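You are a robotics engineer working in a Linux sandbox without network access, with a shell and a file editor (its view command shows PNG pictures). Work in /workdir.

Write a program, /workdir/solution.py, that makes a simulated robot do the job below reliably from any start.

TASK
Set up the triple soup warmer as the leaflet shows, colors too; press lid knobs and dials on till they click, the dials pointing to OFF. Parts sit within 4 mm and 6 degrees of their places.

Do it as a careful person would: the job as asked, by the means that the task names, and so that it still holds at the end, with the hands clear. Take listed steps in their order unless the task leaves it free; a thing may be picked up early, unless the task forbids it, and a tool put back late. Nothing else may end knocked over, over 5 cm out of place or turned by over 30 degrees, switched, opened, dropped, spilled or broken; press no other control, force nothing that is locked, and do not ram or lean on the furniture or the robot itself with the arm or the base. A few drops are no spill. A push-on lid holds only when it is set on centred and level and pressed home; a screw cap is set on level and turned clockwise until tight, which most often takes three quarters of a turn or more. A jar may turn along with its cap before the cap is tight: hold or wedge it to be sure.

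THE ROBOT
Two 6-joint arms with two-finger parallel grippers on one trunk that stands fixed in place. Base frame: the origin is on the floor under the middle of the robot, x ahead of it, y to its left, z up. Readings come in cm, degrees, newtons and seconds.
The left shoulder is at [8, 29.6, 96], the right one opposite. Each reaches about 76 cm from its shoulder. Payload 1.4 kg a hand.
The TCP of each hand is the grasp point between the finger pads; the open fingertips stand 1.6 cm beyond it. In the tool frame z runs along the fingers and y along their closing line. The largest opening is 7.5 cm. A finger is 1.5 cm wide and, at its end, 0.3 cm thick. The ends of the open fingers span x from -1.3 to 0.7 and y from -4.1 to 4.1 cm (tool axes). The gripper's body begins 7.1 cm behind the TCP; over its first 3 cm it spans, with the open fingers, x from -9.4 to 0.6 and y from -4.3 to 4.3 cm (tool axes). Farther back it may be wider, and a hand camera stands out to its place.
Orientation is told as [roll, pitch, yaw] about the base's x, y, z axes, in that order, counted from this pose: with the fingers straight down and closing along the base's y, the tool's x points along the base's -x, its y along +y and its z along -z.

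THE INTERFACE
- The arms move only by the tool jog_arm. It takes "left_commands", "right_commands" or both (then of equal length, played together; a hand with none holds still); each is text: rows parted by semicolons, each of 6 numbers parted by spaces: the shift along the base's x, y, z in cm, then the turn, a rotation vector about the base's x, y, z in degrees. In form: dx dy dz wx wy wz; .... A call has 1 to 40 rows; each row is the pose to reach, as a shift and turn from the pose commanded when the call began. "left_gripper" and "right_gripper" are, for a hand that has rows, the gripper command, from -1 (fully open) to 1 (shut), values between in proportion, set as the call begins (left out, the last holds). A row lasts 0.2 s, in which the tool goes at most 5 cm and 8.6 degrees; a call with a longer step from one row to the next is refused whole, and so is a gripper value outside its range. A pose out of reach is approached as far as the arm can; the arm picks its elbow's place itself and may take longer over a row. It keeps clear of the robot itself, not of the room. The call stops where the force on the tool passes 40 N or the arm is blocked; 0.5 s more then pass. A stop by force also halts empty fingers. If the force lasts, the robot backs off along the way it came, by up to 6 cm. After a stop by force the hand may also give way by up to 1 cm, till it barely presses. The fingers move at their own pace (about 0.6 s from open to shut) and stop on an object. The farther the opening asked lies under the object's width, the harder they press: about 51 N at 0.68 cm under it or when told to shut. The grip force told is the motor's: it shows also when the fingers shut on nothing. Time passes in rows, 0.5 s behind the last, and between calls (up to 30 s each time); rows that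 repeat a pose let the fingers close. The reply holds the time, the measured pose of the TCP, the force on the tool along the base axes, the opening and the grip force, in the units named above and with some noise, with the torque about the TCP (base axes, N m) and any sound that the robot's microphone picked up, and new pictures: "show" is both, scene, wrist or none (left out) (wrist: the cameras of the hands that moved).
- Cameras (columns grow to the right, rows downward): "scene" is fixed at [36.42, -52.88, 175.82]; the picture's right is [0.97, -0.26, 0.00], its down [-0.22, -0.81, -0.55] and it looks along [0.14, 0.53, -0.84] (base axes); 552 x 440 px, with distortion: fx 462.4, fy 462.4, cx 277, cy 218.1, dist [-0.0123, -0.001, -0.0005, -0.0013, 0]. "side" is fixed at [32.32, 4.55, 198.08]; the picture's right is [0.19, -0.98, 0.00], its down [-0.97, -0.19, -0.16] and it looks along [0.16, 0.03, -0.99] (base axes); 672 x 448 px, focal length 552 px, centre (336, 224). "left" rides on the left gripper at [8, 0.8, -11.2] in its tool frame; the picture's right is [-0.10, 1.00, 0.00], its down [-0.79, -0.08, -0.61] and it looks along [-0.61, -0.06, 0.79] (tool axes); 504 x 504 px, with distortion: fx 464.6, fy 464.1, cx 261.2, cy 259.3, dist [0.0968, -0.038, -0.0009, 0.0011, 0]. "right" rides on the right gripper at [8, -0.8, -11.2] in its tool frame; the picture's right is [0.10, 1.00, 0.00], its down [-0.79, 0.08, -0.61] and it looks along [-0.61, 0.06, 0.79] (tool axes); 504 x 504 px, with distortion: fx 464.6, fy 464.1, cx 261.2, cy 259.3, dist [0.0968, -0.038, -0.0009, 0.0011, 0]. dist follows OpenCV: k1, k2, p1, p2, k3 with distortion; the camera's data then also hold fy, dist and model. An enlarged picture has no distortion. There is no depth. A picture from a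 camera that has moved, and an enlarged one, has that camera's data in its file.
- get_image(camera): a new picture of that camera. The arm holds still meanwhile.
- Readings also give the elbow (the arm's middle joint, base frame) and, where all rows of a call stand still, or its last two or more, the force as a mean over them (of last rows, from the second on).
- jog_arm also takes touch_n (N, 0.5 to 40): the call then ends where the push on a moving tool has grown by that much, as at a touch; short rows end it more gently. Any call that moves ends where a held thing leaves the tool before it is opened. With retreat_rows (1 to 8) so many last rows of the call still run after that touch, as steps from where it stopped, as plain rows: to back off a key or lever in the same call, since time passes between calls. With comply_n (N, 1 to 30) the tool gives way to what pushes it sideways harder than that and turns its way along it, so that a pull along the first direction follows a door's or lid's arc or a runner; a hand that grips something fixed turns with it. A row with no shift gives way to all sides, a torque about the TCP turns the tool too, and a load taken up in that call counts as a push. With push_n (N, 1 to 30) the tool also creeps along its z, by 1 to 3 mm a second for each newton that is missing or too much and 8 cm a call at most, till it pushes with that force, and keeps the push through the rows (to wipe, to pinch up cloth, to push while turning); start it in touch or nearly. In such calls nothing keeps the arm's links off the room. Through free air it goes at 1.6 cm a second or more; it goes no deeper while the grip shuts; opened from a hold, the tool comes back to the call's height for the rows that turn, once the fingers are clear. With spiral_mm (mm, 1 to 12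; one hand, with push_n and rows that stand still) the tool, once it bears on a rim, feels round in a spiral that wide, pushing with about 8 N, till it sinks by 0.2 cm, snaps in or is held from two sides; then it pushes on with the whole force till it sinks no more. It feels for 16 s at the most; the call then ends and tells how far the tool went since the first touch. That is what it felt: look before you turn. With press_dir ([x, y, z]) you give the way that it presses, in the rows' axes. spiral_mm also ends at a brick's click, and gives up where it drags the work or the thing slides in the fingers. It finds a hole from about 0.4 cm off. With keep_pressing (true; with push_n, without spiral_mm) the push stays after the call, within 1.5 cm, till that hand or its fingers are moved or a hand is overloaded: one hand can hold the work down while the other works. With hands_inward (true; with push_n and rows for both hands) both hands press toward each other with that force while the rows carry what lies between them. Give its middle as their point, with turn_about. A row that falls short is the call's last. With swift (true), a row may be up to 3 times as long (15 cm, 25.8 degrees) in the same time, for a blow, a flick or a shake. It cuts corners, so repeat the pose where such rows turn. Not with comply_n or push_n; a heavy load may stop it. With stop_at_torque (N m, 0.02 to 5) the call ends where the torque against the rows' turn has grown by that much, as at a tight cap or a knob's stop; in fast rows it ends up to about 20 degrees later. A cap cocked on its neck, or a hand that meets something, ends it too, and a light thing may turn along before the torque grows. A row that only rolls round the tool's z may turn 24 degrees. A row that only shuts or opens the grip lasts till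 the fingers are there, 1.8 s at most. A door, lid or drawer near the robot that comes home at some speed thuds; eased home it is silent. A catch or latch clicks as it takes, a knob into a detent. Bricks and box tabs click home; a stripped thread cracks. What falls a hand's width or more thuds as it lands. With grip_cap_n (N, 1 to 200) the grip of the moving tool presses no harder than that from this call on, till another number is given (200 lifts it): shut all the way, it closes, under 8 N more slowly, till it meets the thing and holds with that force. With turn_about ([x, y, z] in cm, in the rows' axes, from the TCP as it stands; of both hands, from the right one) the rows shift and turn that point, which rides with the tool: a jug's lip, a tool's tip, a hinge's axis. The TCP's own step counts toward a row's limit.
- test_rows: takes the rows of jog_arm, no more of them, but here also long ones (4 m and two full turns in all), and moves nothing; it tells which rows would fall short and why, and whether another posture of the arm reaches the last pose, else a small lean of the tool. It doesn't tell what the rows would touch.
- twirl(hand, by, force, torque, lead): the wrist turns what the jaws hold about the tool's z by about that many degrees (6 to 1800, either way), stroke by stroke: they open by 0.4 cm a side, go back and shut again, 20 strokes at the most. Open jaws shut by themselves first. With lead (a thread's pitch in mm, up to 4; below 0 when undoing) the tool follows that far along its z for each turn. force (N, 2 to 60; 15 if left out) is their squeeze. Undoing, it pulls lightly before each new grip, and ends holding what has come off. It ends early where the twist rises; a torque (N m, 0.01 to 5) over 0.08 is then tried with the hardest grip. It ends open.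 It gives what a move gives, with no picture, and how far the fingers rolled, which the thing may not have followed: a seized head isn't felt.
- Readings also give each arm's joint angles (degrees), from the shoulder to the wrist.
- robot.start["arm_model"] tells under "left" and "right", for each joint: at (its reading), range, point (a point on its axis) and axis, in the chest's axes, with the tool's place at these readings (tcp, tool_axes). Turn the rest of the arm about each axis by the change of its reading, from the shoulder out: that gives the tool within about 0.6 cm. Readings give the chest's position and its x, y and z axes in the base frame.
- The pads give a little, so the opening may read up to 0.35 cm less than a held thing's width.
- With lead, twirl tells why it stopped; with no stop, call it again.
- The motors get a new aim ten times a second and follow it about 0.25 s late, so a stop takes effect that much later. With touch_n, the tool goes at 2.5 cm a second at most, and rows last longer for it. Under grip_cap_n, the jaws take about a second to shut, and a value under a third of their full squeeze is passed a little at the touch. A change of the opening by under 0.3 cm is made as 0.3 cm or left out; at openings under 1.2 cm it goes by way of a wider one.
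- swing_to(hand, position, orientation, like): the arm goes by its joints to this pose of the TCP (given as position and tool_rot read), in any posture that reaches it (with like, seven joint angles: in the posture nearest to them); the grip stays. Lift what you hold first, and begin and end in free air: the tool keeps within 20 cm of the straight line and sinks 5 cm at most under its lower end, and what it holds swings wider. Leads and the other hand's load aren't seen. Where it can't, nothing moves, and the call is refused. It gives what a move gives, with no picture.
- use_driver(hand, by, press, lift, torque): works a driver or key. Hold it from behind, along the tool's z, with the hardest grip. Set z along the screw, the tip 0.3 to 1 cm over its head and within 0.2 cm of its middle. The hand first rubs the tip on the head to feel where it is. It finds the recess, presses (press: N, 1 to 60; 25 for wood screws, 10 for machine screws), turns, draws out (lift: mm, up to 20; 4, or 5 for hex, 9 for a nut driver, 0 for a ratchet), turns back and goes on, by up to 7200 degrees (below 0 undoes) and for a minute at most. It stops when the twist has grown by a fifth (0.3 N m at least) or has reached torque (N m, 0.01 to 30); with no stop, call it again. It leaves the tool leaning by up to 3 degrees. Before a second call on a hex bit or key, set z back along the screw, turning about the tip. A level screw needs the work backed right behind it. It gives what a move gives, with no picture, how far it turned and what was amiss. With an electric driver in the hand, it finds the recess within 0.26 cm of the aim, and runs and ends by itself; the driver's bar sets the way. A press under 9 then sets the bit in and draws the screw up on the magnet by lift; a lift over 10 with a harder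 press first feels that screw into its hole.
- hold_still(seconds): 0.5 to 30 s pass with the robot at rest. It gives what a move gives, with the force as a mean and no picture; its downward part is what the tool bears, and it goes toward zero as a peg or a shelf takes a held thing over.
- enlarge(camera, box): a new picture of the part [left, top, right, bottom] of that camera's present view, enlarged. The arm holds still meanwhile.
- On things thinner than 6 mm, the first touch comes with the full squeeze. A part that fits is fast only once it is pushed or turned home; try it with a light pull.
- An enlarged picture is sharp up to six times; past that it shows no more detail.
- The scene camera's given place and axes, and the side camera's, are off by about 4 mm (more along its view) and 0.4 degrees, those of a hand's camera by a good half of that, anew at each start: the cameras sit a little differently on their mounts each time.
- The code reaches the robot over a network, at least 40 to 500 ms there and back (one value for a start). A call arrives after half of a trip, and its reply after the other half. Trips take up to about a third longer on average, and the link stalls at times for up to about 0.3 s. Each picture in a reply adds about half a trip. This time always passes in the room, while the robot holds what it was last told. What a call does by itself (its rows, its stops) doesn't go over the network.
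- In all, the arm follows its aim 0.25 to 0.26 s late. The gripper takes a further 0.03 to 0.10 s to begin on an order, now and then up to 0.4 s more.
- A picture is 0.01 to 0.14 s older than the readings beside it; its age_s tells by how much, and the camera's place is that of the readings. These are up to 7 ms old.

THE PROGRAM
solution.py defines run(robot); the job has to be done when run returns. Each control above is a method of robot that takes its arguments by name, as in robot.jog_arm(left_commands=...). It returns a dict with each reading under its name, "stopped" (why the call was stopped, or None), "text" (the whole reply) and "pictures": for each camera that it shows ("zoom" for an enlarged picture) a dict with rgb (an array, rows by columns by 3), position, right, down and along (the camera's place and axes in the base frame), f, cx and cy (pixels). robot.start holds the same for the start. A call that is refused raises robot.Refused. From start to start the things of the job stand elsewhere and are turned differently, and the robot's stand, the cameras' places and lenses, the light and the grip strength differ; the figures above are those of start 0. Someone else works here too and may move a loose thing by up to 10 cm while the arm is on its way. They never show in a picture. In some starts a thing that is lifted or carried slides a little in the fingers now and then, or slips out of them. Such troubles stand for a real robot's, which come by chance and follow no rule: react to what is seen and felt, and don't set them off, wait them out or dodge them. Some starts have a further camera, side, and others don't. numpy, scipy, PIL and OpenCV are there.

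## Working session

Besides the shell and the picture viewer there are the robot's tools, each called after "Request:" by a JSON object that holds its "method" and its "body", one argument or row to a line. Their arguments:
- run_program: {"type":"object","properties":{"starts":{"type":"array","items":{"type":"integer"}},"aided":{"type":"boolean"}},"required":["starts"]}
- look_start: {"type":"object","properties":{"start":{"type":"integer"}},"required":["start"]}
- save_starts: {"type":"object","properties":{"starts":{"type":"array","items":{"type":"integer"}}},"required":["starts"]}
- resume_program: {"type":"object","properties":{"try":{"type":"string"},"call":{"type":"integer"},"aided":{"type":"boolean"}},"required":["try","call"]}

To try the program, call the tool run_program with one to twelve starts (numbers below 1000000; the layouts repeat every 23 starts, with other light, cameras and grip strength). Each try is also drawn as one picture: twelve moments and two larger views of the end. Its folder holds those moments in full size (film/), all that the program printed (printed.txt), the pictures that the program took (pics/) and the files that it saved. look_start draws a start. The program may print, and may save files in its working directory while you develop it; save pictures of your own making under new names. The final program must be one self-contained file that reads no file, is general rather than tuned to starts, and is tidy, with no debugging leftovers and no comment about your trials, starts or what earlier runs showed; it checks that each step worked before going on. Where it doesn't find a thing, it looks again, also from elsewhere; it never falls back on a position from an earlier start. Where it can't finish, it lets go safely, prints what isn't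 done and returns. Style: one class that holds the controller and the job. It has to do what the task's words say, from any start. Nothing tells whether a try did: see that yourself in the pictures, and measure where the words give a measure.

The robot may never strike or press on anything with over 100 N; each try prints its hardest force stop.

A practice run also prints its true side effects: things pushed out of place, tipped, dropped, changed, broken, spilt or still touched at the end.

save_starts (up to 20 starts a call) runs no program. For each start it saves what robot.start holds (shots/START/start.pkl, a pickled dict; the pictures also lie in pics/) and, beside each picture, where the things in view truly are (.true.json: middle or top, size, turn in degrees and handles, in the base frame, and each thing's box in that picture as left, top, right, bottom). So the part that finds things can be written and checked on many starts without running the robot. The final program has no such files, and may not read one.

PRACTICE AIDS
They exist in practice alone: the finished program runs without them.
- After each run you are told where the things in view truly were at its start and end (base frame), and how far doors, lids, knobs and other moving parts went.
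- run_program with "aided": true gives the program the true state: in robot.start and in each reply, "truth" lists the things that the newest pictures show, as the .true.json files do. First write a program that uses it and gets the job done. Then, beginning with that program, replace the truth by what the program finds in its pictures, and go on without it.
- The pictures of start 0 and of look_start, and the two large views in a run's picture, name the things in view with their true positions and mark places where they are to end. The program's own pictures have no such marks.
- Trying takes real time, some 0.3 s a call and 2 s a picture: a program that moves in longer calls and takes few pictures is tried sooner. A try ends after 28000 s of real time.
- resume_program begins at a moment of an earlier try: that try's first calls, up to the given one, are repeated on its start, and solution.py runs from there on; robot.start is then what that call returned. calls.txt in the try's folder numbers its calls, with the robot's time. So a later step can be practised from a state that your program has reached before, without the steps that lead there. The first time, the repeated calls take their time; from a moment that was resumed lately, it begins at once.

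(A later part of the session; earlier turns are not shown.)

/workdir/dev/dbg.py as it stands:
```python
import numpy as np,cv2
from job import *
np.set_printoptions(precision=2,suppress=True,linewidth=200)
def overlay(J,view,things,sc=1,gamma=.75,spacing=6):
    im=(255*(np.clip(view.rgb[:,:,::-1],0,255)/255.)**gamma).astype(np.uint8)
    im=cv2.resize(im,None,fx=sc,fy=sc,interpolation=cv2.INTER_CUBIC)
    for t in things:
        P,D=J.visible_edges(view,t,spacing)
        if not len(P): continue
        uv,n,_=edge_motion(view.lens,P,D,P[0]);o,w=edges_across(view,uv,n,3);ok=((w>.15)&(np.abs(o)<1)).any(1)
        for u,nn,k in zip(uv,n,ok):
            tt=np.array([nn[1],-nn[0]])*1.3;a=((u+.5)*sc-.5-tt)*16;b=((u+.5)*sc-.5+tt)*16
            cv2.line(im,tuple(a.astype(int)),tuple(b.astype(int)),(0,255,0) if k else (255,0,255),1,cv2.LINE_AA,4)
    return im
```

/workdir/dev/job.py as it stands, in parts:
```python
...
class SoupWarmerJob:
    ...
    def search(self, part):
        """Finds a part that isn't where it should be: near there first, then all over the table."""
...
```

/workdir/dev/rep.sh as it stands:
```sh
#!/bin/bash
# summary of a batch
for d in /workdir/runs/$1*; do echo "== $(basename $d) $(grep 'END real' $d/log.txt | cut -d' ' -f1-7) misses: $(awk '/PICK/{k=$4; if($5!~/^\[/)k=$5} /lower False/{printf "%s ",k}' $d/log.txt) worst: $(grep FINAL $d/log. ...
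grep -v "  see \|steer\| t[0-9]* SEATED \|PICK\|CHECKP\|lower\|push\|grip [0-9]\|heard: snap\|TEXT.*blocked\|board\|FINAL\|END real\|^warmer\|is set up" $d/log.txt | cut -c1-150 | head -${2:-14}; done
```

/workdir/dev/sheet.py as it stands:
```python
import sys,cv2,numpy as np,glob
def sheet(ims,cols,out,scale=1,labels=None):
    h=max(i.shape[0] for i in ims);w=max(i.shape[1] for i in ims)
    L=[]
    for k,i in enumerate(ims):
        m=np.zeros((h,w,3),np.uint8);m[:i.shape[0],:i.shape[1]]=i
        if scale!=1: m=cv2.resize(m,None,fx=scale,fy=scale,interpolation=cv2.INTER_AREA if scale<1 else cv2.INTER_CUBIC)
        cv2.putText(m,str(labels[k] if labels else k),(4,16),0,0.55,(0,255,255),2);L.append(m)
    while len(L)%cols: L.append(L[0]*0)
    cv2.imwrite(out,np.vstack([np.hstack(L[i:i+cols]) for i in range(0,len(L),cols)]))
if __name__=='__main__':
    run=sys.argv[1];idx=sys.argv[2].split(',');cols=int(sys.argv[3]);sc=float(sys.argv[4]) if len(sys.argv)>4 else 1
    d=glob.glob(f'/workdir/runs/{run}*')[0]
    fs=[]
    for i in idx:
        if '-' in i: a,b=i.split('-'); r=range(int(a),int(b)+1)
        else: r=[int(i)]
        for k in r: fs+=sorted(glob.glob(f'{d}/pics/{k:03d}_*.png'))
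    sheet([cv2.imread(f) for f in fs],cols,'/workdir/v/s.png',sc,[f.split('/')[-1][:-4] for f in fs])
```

```bash
cd /workdir; dev/rep.sh 030 24 | grep -v "NOT SEATED\|REVIEW" | sed 's/np.float64//g' | cut -c1-140; grep -v "steer\|CHECKP\|SEATED" runs/030_start101/log.txt | grep -B22 -A12 -m1 "make out" | cut -c1-200
```

```text
== 030_start100 501 t941 END real 1611 cpu 187 misses: marker rest  worst: lid green 0.24
== 030_start101 528 t1061 END real 1640 cpu 246 misses:  worst: lid cream 0.27
I can't make out the lid in the hand
321 t633 MISHAP in carry_out
I can't make out the lid in the hand
330 t643 MISHAP in put_back
333 t651 SEARCH lid [49.67 -27.03 75.18 | -0.5 -0.2 -1.1] tries 1
337 t666 LOCATE lid [ 49.67 -27.03  75.  ] 14 ['right'] cpu 5
      CAND 1.42 [49.67 -27.07 74.82 | 0.0 0.1 -0.0] lean 0 [(305, 0.96)]
      CAND 0.70 [47.12 -27.81 77.22 | 3.5 130.3 0.3] lean 130 [(108, 0.92)]
340 t680 LOCATE lid [ 49.71 -27.07  75.66] 3 ['right'] cpu 3
      CAND 1.45 [49.67 -27.07 74.82 | 0.1 0.2 -0.0] lean 0 [(305, 0.97)]
      CAND 0.68 [49.31 -27.14 77.03 | 163.6 74.3 -2.5] lean 178 [(203, 0.73)]
340 t680 FOUND lid [49.67 -27.07 74.82 | 0.1 0.2 -0.0] lean 0 pointer False tints []
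the lid isn't where it was
359 t714 MISHAP in carry_out
360 t718 SEARCH lid [49.67 -27.08 74.82 | -0.1 0.1 -0.1] tries 3
364 t733 LOCATE lid [ 49.67 -27.08  75.  ] 14 ['right'] cpu 4
      CAND 1.44 [49.67 -27.08 74.82 | 0.1 0.2 -0.0] lean 0 [(312, 0.96)]
      CAND 0.62 [48.63 -27.79 77.50 | -105.6 134.2 4.4] lean 170 [(206, 0.68)]
367 t746 LOCATE lid [ 49.71 -27.08  75.66] 3 ['right'] cpu 3
      CAND 1.45 [49.67 -27.08 74.82 | 0.1 0.2 -0.0] lean 0 [(310, 0.97)]
      CAND 0.75 [49.49 -26.94 76.88 | 140.7 111.9 -1.5] lean 179 [(202, 0.78)]
== 030_start102 528 t976 END real 1675 cpu 209 misses: rest cup  worst: crock green 0.23
the left hand fell short of its goal
410 t776 MISHAP in carry_out
== 030_start103 471 t886 END real 1473 cpu 179 misses: dial lid  worst: knob red 0.25
== 030_start104 484 t955 END real 1594 cpu 232 misses:  worst: crock cream 0.23
the knob isn't where it was
404 t781 MISHAP in carry_out
405 t784 SEARCH knob [50.77 -14.21 74.80 | -0.0 -0.0 -0.8] tries 1
410 t797 LOCATE knob [ 50.76 -14.19  75.  ] 14 ['scene', 'right'] cpu 33
      CAND 0.79 [53.53 -15.34 74.74 | -0.2 0.1 0.1] lean 0 [(37, 0.89), (41, 0.72)]
      CAND 0.36 [54.50 -16.05 75.76 | -94.2 33.7 112.0] lean 80 [(33, 0.87), (41, 0.18)]
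414 t835 LOCATE knob [ 53.54 -15.27  75.59] 3 ['scene', 'right'] cpu 7
      CAND 0.91 [53.53 -15.34 74.75 | -0.2 0.1 0.1] lean 0 [(77, 0.85), (41, 0.67)]
      CAND 0.37 [54.40 -16.07 75.78 | -99.5 41.5 106.6] lean 87 [(60, 0.79), (28, 0.16)]
414 t835 FOUND knob [53.53 -15.34 74.75 | -0.2 0.1 0.1] lean 0 pointer False tints []
== 030_start105 537 t1167 END real 1826 cpu 229 misses: marker rest rest rest  worst: knob red 0.21
the dial isn't where it was
38 t102 MISHAP in carry_out
39 t106 SEARCH dial [47.44 -8.47 74.81 | 0.1 0.1 22.9] tries 1
44 t119 LOCATE dial [47.45 -8.45 75.  ] 14 ['scene', 'right'] cpu 33
      CAND 0.76 [48.87 -11.14 74.83 | -0.4 -0.0 -0.0] lean 0 [(37, 0.77), (40, 0.79)]
      CAND 0.58 [48.95 -11.23 76.53 | 170.6 -55.3 -8.0] lean 175 [(29, 0.87), (39, 0.65)]
48 t157 LOCATE dial [ 48.87 -11.16  75.64] 3 ['scene', 'right'] cpu 6
      CAND 0.81 [48.87 -11.14 74.83 | -0.2 -0.0 -0.0] lean 0 [(56, 0.8), (50, 0.67)]
      CAND 0.60 [48.86 -11.07 76.58 | 0.3 -178.9 0.8] lean 179 [(53, 0.86), (44, 0.36)]
48 t157 FOUND dial [48.87 -11.14 74.83 | -0.2 0.0 25.7] lean 0 pointer True tints []
== 030_start106 452 t962 END real 1528 cpu 176 misses:  worst: crock cream 0.19
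== 030_start107 530 t1048 END real 1825 cpu 232 misses: dial dial knob knob  worst: crock cream 0.23
    TEXT 310 stopped in row 9 (left hand): the held thing left the tool; the commanded pose is now the measured one
the green crock slipped out of the fingers
311 t601 MISHAP in carry_out
312 t603 SEARCH green crock [64.11 64.08 93.13 | 1.5 -5.4 2.7] tries 1
317 t613 LOCATE green crock [64.11 64.08 75.  ] 14 ['scene', 'right', 'left'] cpu 19
      CAND 2.74 [65.97 56.03 74.78 | 0.0 -0.0 -5.2] lean 0 [(289, 0.83), (186, 0.75), (265, 0.69)]
      CAND 0.08 [66.26 56.23 81.95 | -3.9 179.6 -0.3] lean 180 [(185, 0.28), (120, 0.21), (189, 0.31)]
322 t641 LOCATE green crock [65.98 56.03 79.33] 3 ['scene', 'right', 'left'] cpu 14
      CAND 3.35 [65.97 56.03 74.79 | 0.0 -0.1 -3.9] lean 0 [(271, 0.84), (379, 0.77), (325, 0.76)]
      CAND 0.50 [65.94 56.48 82.24 | -0.7 -179.9 1.1] lean 179 [(236, 0.38), (149, 0.39), (193, 0.35)]
322 t641 FOUND green crock [65.97 56.03 74.79 | 0.0 -0.1 -3.9] lean 0 pointer False tints [-0.02 -0.09 -0.12]
== 030_start96 500 t929 END real 1553 cpu 179 misses: dial dial cup  worst: crock green 0.20
== 030_start97 466 t1109 END real 1840 cpu 184 misses: marker rest  worst: knob cream 0.35
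== 030_start98 469 t890 END real 1482 cpu 178 misses:  worst: crock green 0.20
== 030_start99 504 t943 END real 1535 cpu 208 misses: rest  worst: knob cream 0.24
    TEXT 302 stopped in row 7 (left hand): the held thing left the tool; the commanded pose is now the measured one
the green crock slipped out of the fingers
303 t544 MISHAP in carry_out
304 t546 SEARCH green crock [64.28 69.84 90.68 | 3.1 -6.8 12.8] tries 1
309 t556 LOCATE green crock [64.28 69.84 75.  ] 14 ['scene', 'right', 'left'] cpu 15
      CAND 2.48 [63.52 66.38 74.77 | 0.0 0.1 -1.0] lean 0 [(235, 0.79), (171, 0.74), (238, 0.69)]
      CAND 0.86 [63.01 67.96 75.16 | 3.2 -2.2 11.3] lean 4 [(342, 0.44), (211, 0.39), (364, 0.41)]
314 t580 LOCATE green crock [63.54 66.38 79.32] 3 ['scene', 'right', 'left'] cpu 12
      CAND 3.17 [63.53 66.37 74.78 | 0.1 0.1 -0.3] lean 0 [(399, 0.77), (314, 0.78), (285, 0.7)]
      CAND 0.42 [63.97 65.85 82.25 | -8.3 -179.5 0.7] lean 179 [(234, 0.36), (213, 0.26), (215, 0.42)]
314 t580 FOUND green crock [63.53 66.37 74.78 | 0.1 0.1 -0.3] lean 0 pointer False tints [-0.15 -0.07 -0.14]
288 t566   grip 2.6 -> 2.59
290 t568   see left re64 li84 wa93 cr81 | green crock [-0.20 -13.52 1.66 | -0.1 0.1 -48.1] sd[0.15 0.08 0.03]
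291 t568   see scene re52 di78 ma93 cu78 di42! wa74 cr95 | green crock [-0.06 -13.58 1.65 | -0.1 0.0 -48.2] sd[0.04 0.04 0.03]
291 t568 PICK lid [64.04 -26.95 74.79 | -0.1 -0.2 -1.0] right cost 4.1 tilt 56 az 31->26 drop 0.1 to [65.43  4.94 85.46] final lean 0->0
294 t583   see right li69 re87 wa87 li85 | lid [7.20 -6.78 0.80 | -0.1 -0.2 -0.8] sd[0.14 0.15 0.01]
296 t585   see right li58 re65 wa85 li51 | lid [7.19 -6.78 0.80 | -0.1 -0.3 -0.8] sd[0.14 0.15 0.01]
298 t589   grip 0 -> 1.67
300 t590   see right li56 re73 wa81 li54 | lid [2.44 -0.01 2.54 | 34.4 -121.1 -18.1] sd[0.1  0.07 0.06] inhand [2.44 -0.01 2.54 | 34.4 -121.1 -18.1]
302 t600   see right re28! re62 cr71 wa67 cr57 li51 | lid [0.25 -0.16 9.50 | 0.1 -0.1 40.1] sd[0.05 0.05 0.03] inhand [2.46 -0.02 2.52 | 34.3 -121.0 -18.2]
304 t603   see right re73 re44 cr65 cu17! wa56 cr74 li46 | lid [0.20 0.00 8.52 | -0.1 0.0 40.3] sd[0.05 0.04 0.03] inhand [2.48 -0.02 2.51 | 34.2 -120.8 -18.2]
305 t605   lower from [-0.16  0.03  0.87]
306 t607   lower True off [ 0.12 -0.04 -0.02  0.03 -0.27 -0.04] F [ 3.7  1.5 -1.6]
307 t608   grip 3.8 -> 3.78
309 t610   see right re54 re57 cu76 cr87 wa65 cr78 li72 | lid [0.05 0.03 6.49 | -0.1 -0.1 40.3] sd[0.06 0.05 0.03]
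309 t610 PICK lid [49.59 -26.89 74.79 | -0.1 -0.0 -1.1] left cost 7.0 tilt 62 az -41->-7 drop 0.1 to [64.95 19.03 85.35] final lean 0->0
313 t627   see left li75 | lid [-7.20 -6.81 0.79 | -0.1 -0.0 -0.8] sd[0.14 0.1  0.01]
315 t630   see left li44 | lid [-7.20 -6.81 0.79 | -0.1 -0.0 -0.8] sd[0.14 0.1  0.01]
316 t632   grip 0 -> 1.67
318 t633   see left li39! | lid [2.72 -0.01 2.40 | -41.0 -112.8 24.4] sd[0.12 0.11 0.07] inhand [2.72 -0.01 2.40 | -41.0 -112.8 24.4]
319 t633   see scene li85 kn49 li19! | lid [2.72 -0.01 2.40 | -41.0 -112.8 24.4] sd[0.12 0.11 0.07] inhand [2.72 -0.01 2.40 | -41.0 -112.8 24.4]
320 t633   see left li41! | lid [2.72 -0.01 2.40 | -41.0 -112.8 24.4] sd[0.4  0.34 0.36] inhand [2.72 -0.01 2.40 | -41.0 -112.8 24.4]
321 t633   see scene li85 kn48 li19! | lid [2.72 -0.01 2.40 | -41.0 -112.8 24.4] sd[0.4  0.34 0.36] inhand [2.72 -0.01 2.40 | -41.0 -112.8 24.4]
I can't make out the lid in the hand
321 t633 MISHAP in carry_out
324 t640   see left li43 | lid [-7.13 -6.64 3.04 | 0.2 -0.3 -0.6] sd[0.19 0.17 0.1 ] inhand [2.82 0.00 2.26 | -40.9 -112.7 24.5]
325 t640   see scene li85 kn42! li23! | lid [-7.13 -6.64 3.04 | 0.2 -0.3 -0.6] sd[0.19 0.17 0.1 ] inhand [2.82 0.00 2.26 | -40.9 -112.7 24.5]
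327 t643   see left li38! | lid [-7.13 -6.82 1.85 | -0.1 -0.1 -0.7] sd[0.2  0.17 0.1 ] inhand [2.82 0.00 2.26 | -40.9 -112.7 24.5]
328 t643   see scene li85 kn52 li17! | lid [-7.13 -6.82 1.85 | -0.1 -0.1 -0.7] sd[0.2  0.17 0.1 ] inhand [2.82 0.00 2.26 | -40.9 -112.7 24.5]
329 t643   see left li40! | lid [-7.12 -6.83 1.85 | -0.1 -0.1 -0.7] sd[0.43 0.37 0.37] inhand [2.82 0.00 2.26 | -40.9 -112.7 24.5]
330 t643   see scene li85 kn51 li17! | lid [-7.12 -6.83 1.85 | -0.1 -0.1 -0.7] sd[0.43 0.37 0.37] inhand [2.82 0.00 2.26 | -40.9 -112.7 24.5]
I can't make out the lid in the hand
330 t643 MISHAP in put_back
332 t649   grip 3.8 -> 3.78
333 t651 SEARCH lid [49.67 -27.03 75.18 | -0.5 -0.2 -1.1] tries 1
337 t666   see right li90 kn93 kn82 kn79 
```

```bash
cd /workdir; cat dev/osheet.py; python3 - <<'E'
import cv2,numpy as np
d='runs/030_start101/o/'
ims=[cv2.resize(cv2.imread(d+'%03d.jpg'%n),(750,750)) for n in (313,315,318,319,300,304)]
cv2.imwrite('v/s.png',np.vstack([np.hstack(ims[:3]),np.hstack(ims[3:])]))
E
```

```text
import sys,glob,cv2
sys.path.insert(0,'/workdir/dev')
from sheet import sheet
import numpy as np
run=sorted(glob.glob('/workdir/runs/'+sys.argv[1]+'*'))[0]
ns=[]
for p in sys.argv[2].split(','):
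    if '-' in p: a,b=p.split('-'); ns+=range(int(a),int(b)+1)
    else: ns.append(int(p))
import os
fs=[(n,run+'/o/%03d.jpg'%n) for n in ns if os.path.exists(run+'/o/%03d.jpg'%n)]
cols=int(sys.argv[3]) if len(sys.argv)>3 else 3;sc=float(sys.argv[4]) if len(sys.argv)>4 else .66
ims=[cv2.resize(cv2.imread(f),None,fx=sc,fy=sc,interpolation=cv2.INTER_AREA) for n,f in fs]
H=max(i.shape[0] for i in ims);W=max(i.shape[1] for i in ims);rows=(len(ims)+cols-1)//cols
S=np.zeros((rows*H,cols*W,3),np.uint8)
for k,(im,(n,f)) in enumerate(zip(ims,fs)):
    y,x=k//cols*H,k%cols*W;S[y:y+im.shape[0],x:x+im.shape[1]]=im;cv2.putText(S,str(n),(x+4,y+18),0,.6,(0,255,255),2)
cv2.imwrite('/workdir/v/s.png',S)
```

View /workdir/v/s.png

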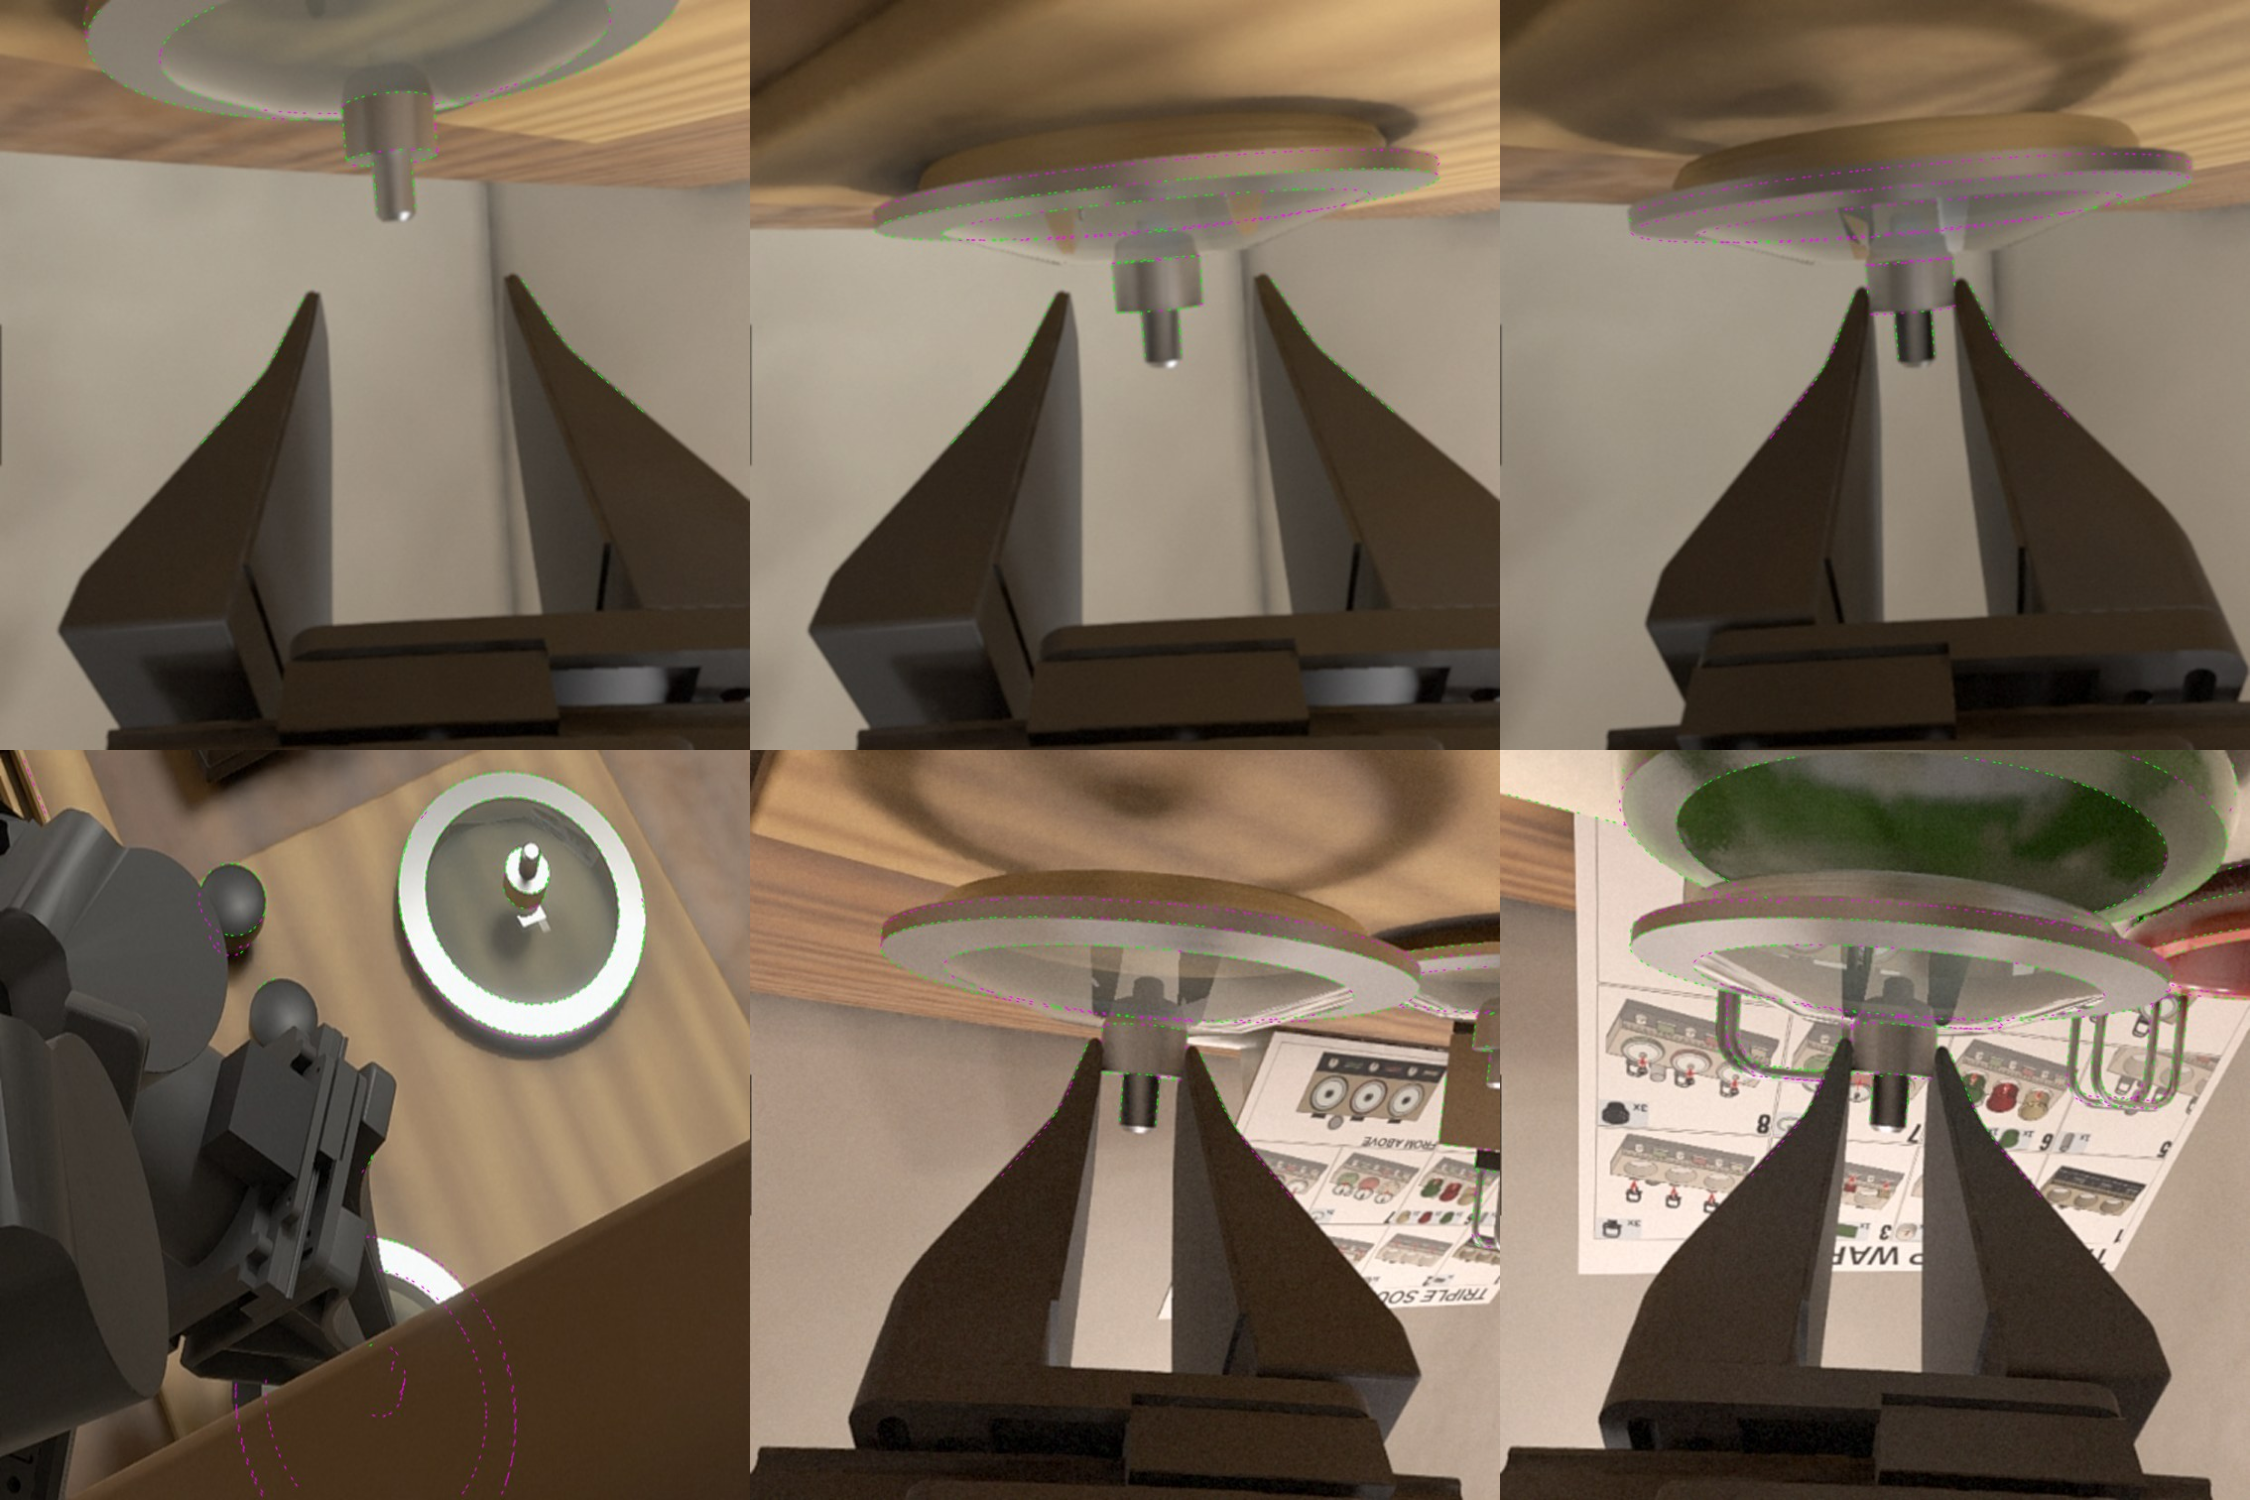

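```bash
cd /workdir; cat > dev/t_q.py <<'E'
import glob,re,collections,numpy as np,sys
Q=collections.defaultdict(list)
for f in [f for p in sys.argv[1:] for f in glob.glob('/workdir/runs/%s*/log.txt'%p)]:
    arm=None;phase=''
    for l in open(f):
        if 'PICK' in l: arm=re.search(r'\] (left|right) cost',l).group(1);phase='pick'
        if 'grip 0 ->' in l: phase='held'
        elif re.search(r'grip [1-9]',l): phase='after'
        if 'REVIEW' in l or 'SEARCH' in l: phase='review';arm=None
        m=re.search(r'see (\w+) (.*) \| ([a-z ]+) \[',l)
        if m:
            kind=m.group(3).split()[-1];t=m.group(2).split()
            if t and t[-1][:2]==kind[:2]:
                Q[kind,phase,'own' if m.group(1)==arm else 'fixed' if m.group(1) in('scene','side') else 'other'].append(int(t[-1][2:].strip('!')))
for k in sorted(Q):
    q=np.sort(Q[k]);print('%-24s n%4d'%(' '.join(k),len(q)),'pct5/25/50',np.percentile(q,(5,25,50)).round(),'low',q[:12])
E
python3 dev/t_q.py 027 030; cat dev/shapefit.py | head -60
```

```text
crock after fixed        n  33 pct5/25/50 [81. 88. 90.] low [80 80 82 83 84 85 86 86 88 88 88 88]
crock after other        n  39 pct5/25/50 [90. 93. 95.] low [82 88 90 91 91 92 92 93 93 93 93 94]
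crock after own          n  72 pct5/25/50 [85. 91. 94.] low [81 81 83 84 85 88 88 88 89 89 89 90]
crock held fixed         n  34 pct5/25/50 [71. 80. 84.] low [70 70 71 73 74 74 75 80 80 80 80 82]
crock held other         n  58 pct5/25/50 [69. 79. 83.] low [62 68 69 69 70 71 73 73 74 75 75 75]
crock held own           n 219 pct5/25/50 [68. 77. 83.] low [53 58 59 63 65 65 66 66 67 67 68 68]
crock pick own           n 148 pct5/25/50 [75. 82. 85.] low [69 71 72 72 73 73 75 75 76 77 78 78]
crock review fixed       n  16 pct5/25/50 [92. 95. 96.] low [88 94 94 95 95 95 95 96 96 96 97 97]
crock review other       n  30 pct5/25/50 [91. 93. 96.] low [90 91 91 92 93 93 93 93 93 94 96 96]
cup after fixed          n   1 pct5/25/50 [62. 62. 62.] low [62]
cup after other          n  24 pct5/25/50 [54. 71. 76.] low [39 53 57 67 69 71 71 73 73 73 76 76]
cup after own            n  24 pct5/25/50 [76. 85. 89.] low [74 75 79 79 84 84 85 85 86 88 88 89]
cup held fixed           n  11 pct5/25/50 [70. 72. 78.] low [70 71 71 73 75 78 84 85 85 87 87]
cup held other           n  37 pct5/25/50 [58. 66. 68.] low [32 56 59 62 62 63 64 65 66 66 67 67]
cup held own             n  74 pct5/25/50 [82. 85. 90.] low [76 78 79 81 82 82 82 82 83 83 83 83]
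cup pick own             n  52 pct5/25/50 [70. 78. 82.] low [66 67 69 71 71 72 75 75 76 77 77 77]
cup review fixed         n   2 pct5/25/50 [70. 73. 77.] low [69 85]
cup review other         n   4 pct5/25/50 [65. 69. 75.] low [64 71 79 84]
dial after other         n  46 pct5/25/50 [84. 88. 91.] low [78 81 84 84 85 85 85 86 87 87 87 88]
dial after own           n  72 pct5/25/50 [80. 85. 88.] low [67 78 78 79 81 83 83 83 83 84 84 85]
dial held fixed          n   1 pct5/25/50 [65. 65. 65.] low [65]
dial held other          n  79 pct5/25/50 [75. 82. 86.] low [72 72 73 73 75 75 76 76 77 80 80 80]
dial held own            n 222 pct5/25/50 [76. 86. 90.] low [55 57 63 63 66 66 67 71 74 75 75 76]
dial pick fixed          n   1 pct5/25/50 [1. 1. 1.] low [1]
dial pick own            n 145 pct5/25/50 [78. 86. 89.] low [ 2 56 66 75 76 77 78 78 79 79 79 79]
dial review fixed        n   1 pct5/25/50 [93. 93. 93.] low [93]
dial review other        n   2 pct5/25/50 [85. 87. 90.] low [85 94]
knob after fixed         n   1 pct5/25/50 [98. 98. 98.] low [98]
knob after other         n   5 pct5/25/50 [86. 94. 97.] low [84 94 97 97 98]
knob after own           n  71 pct5/25/50 [72. 75. 77.] low [67 71 71 72 72 72 72 73 73 73 74 74]
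knob held fixed          n   6 pct5/25/50 [64. 78. 80.] low [60 77 79 82 87 89]
knob held other          n  70 pct5/25/50 [61. 78. 85.] low [47 52 52 57 66 66 69 71 72 72 73 74]
knob held own            n 286 pct5/25/50 [69. 77. 82.] low [57 62 63 64 65 65 65 66 67 67 68 68]
knob pick fixed          n   4 pct5/25/50 [ 0.  2. 36.] low [ 0  2 70 89]
knob pick own            n 144 pct5/25/50 [69. 74. 78.] low [ 5  6 61 63 66 69 69 69 69 69 70 70]
knob review fixed        n 112 pct5/25/50 [61. 81. 91.] low [47 57 57 58 59 59 62 63 63 66 67 67]
knob review other        n 148 pct5/25/50 [66. 77. 83.] low [62 63 64 65 65 65 66 66 66 66 66 67]
lid after fixed          n  52 pct5/25/50 [78. 83. 86.] low [ 0 68 78 78 79 79 81 81 81 83 83 83]
lid after other          n  12 pct5/25/50 [76. 82. 83.] low [73 79 80 82 82 83 83 84 85 86 86 88]
lid after own            n 100 pct5/25/50 [73. 79. 83.] low [61 68 72 72 72 73 73 75 75 76 77 77]
lid held fixed           n  56 pct5/25/50 [18. 80. 86.] low [ 0 17 17 19 19 23 43 72 75 75 78 79]
lid held other           n   5 pct5/25/50 [72. 82. 84.] low [70 82 84 84 93]
lid held own             n 307 pct5/25/50 [43. 50. 68.] low [36 38 38 39 39 40 40 40 40 40 41 41]
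lid pick fixed           n   4 pct5/25/50 [ 9. 10. 10.] low [ 9 10 11 83]
lid pick own             n 210 pct5/25/50 [45. 69. 77.] low [39 40 40 41 43 43 44 44 44 45 45 45]
lid review fixed         n  14 pct5/25/50 [65. 75. 80.] low [47 74 75 75 75 76 79 81 82 82 86 87]
lid review other         n  22 pct5/25/50 [71. 79. 80.] low [70 71 77 77 77 79 79 79 80 80 80 81]
marker after other       n  72 pct5/25/50 [78. 83. 88.] low [73 74 74 77 78 78 78 80 81 81 81 81]
marker after own         n  72 pct5/25/50 [88. 90. 92.] low [82 86 87 88 88 88 89 89 89 89 89 89]
marker held fixed        n   2 pct5/25/50 [50. 57. 66.] low [48 85]
marker held other        n  20 pct5/25/50 [50. 68. 72.] low [29 51 55 55 63 69 71 71 71 72 72 74]
marker held own          n 222 pct5/25/50 [72. 83. 88.] low [65 67 69 69 70 71 71 71 72 72 72 72]
marker pick own          n 144 pct5/25/50 [83. 92. 95.] low [73 74 76 78 82 82 83 83 83 84 84 85]
rest after fixed         n  31 pct5/25/50 [50. 60. 68.] low [45 50 50 52 54 56 58 60 61 61 63 65]
rest after other         n  59 pct5/25/50 [45. 55. 60.] low [37 41 44 45 47 49 49 50 51 51 53 54]
rest after own           n  72 pct5/25/50 [39. 43. 50.] low [31 32 38 38 39 40 41 42 42 42 42 42]
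rest held fixed          n 116 pct5/25/50 [47. 55. 63.] low [34 37 43 44 45 46 47 47 47 47 48 48]
rest held other          n 156 pct5/25/50 [60. 66. 70.] low [46 51 53 55 58 59 59 59 60 60 61 62]
rest held own            n 231 pct5/25/50 [48. 54. 57.] low [43 43 43 44 45 46 46 46 46 47 47 47]
rest pick fixed          n  14 pct5/25/50 [52. 61. 67.] low [50 53 59 61 62 67 67 67 70 72 74 75]
rest pick other          n  68 pct5/25/50 [45. 54. 61.] low [39 43 44 44 47 48 48 49 51 51 51 52]
rest pick own            n 144 pct5/25/50 [25. 33. 39.] low [17 20 21 22 23 23 25 25 25 26 26 26]
rest review fixed        n  12 pct5/25/50 [42. 48. 53.] low [42 42 47 48 51 53 53 53 56 58 65 65]
rest review other        n  12 pct5/25/50 [50. 55. 59.] low [49 50 50 57 58 59 59 59 70 72 73 73]
warmer held fixed        n   2 pct5/25/50 [74. 76. 80.] low [73 86]
warmer held other        n   1 pct5/25/50 [87. 87. 87.] low [87]
warmer review fixed      n  53 pct5/25/50 [77. 81. 85.] low [63 75 76 77 77 78 79 79 80 81 81 81]
warmer review other      n  74 pct5/25/50 [61. 76. 82.] low [54 54 57 60 62 65 65 66 66 66 67 68]
import sys,pickle,glob
from dbg import *
def fitshape(make,g,items,free=None,iters=6,sig=(.1,.1,.04,.4,.4,1.),gs=.15,minpx=12):
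    """items: (view, S=thing in camera, occluders in thing frame, group)"""
    free=free or list(g);n=len(free);g0=dict(g);cov=np.diag(np.square(sig));pri=np.linalg.inv(cov);X={}
    for it in range(iters):
        sh=make(**g);alts=[make(**{**g,k:g[k]+1e-5}).edges for k in free];HH={};qs=[]
        for view,S0,occ,grp in items:
            x=X.get(grp,np.zeros(6));S=S0@screw(x);eye=inverse(S)[:3,3];P,N,f=outline(sh.edges,eye);L=carry(S,P)
            k=np.flatnonzero((sh.edges[:,9]<f*SAMPLE_STEP*view.lens.focal[0]/np.maximum(L[:,2],2)/2.5)&framed(view.lens,L))
            k=k[~hidden(sh.solids+occ,P[k],eye)]
            if len(k)<20: continue
            D=unit(sh.edges[k,3:6]-sh.edges[k,7:8]*N[k])@S[:3,:3].T
            uv,nn,M=edge_motion(view.lens,L[k],D,S[:3,3]);M=M@np.kron(np.eye(2),S[:3,:3])
            G=np.array([((project(view.lens,carry(S,outline(a[k],eye)[0]))-uv)*nn).sum(1)*1e5 if len(a)==len(P) else 0*k for a in alts]).T
            o,w=edges_across(view,uv,nn,6);wd=[2.5,2,1.5,1.2,1][min(it,4)]*max(1,view.lens.focal[0]/S[2,3]/35)
            b=w*np.exp(-o**2/2/wd**2);b/=.15+b.sum(1,keepdims=True);A=np.c_[G,M];s=1/(.25+(.025*view.lens.focal[0]/S[2,3])**2)/5
            H,r=HH.setdefault(grp,[np.zeros((n+6,n+6)),np.zeros(n+6)]);H+=A.T@(A*b.sum(1)[:,None])*s;r+=A.T@(b*o).sum(1)*s
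            qs.append(((w>.15)&(np.abs(o)<1)).any(1).mean())
        Hs=np.eye(n)/gs**2;rs=np.array([g0[k]-g[k] for k in free])/gs**2
        for grp,(H,r) in HH.items():
            H[n:,n:]+=pri;r[n:]-=pri@X.get(grp,np.zeros(6));C=H[:n,n:]@np.linalg.inv(H[n:,n:]);Hs+=H[:n,:n]-C@H[n:,:n];rs+=r[:n]-C@r[n:]
        d=np.linalg.solve(Hs,rs)*1.3
        for grp,(H,r) in HH.items(): X[grp]=X.get(grp,np.zeros(6))+np.linalg.solve(H[n:,n:],r[n:]-H[n:,:n]@d)
        for k,dd in zip(free,d): g[k]+=dd
        if it in(0,iters-1): print(' n',len(qs),'inl %.2f'%np.mean(qs),' '.join('%s=%.3f'%(k,g[k]) for k in free))
    print('   sd',np.sqrt(np.diag(np.linalg.inv(Hs))).round(3).tolist());return X
def items_for(V,kind,minpx=16,limit=45):
    C=[]
    for i,v in enumerate(V):
        if v['q']<.3: continue
        lens=lens_of(v['pic'])
        for j,(n,k,T) in enumerate(v['things']):
            if k!=kind: continue
            S=inverse(v['eye'])@T;c=carry(S,[[0,0,2]]);s=lens.focal[0]/max(c[0,2],1)
            if framed(lens,c,10)[0] and s>minpx: C.append((s,i,j,S))
    C.sort(key=lambda c:-c[0]);out=[];cache={}
    for s,i,j,S in C[:limit]:
        v=V[i];B=inverse(v['things'][j][2])
        if i not in cache: cache[i]=digest(v['pic'])
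        occ=[s for jj,(n,k,T) in enumerate(v['things']) if jj!=j for s in placed(SHAPES[k].solids,B@T)]
        if v['cam'] in('left','right'): occ+=placed(HAND_SOLIDS,B@v['hand'])+[s for sd in(1,-1) for s in placed(finger_shape(sd).solids,B@v['hand']@at(y=sd*v['gap']/2))]
        out.append((cache[i],S,occ,(i,j)))
    return out
class Pic(dict):
    def __missing__(s,k):
        if k=='rgb': return cv2.imread(s['path'])[:,:,::-1]
        raise KeyError(k)
def load(run,lo=0,hi=1e9):
    d=glob.glob('/workdir/runs/%s*'%run)[0];pics=[p for p in sorted(glob.glob(d+'/pics/*.png'),key=lambda p:int(p.split('/')[-1].split('_')[0])) if '/000_' not in p]
    js=sorted(glob.glob(d+'/o/*.jpg'),key=lambda p:int(p.split('/')[-1][:-4]));V=[]
    import os
    for j,p in zip(js,pics):
        if os.path.exists(j[:-3]+'pkl'):
            v=pickle.load(open(j[:-3]+'pkl','rb'));v['pic']=Pic(v['pic'],path=p);v['run']=run
            if lo<=v['n']<=hi: V.append(v)
    return V
def crop(v,point,size,px=400,gamma=.6):
    lens=lens_of(v['pic']);p=carry(inverse(v['eye']),point);uv=project(lens,p);s=px/(size*lens.focal[0]/p[2])
    M=np.array([[s,0,px/2-uv[0]*s],[0,s,px/2-uv[1]*s]]);im=cv2.warpAffine(np.ascontiguousarray(v['pic']['rgb'][:,:,::-1]),M,(px,px),flags=cv2.INTER_CUBIC)
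```

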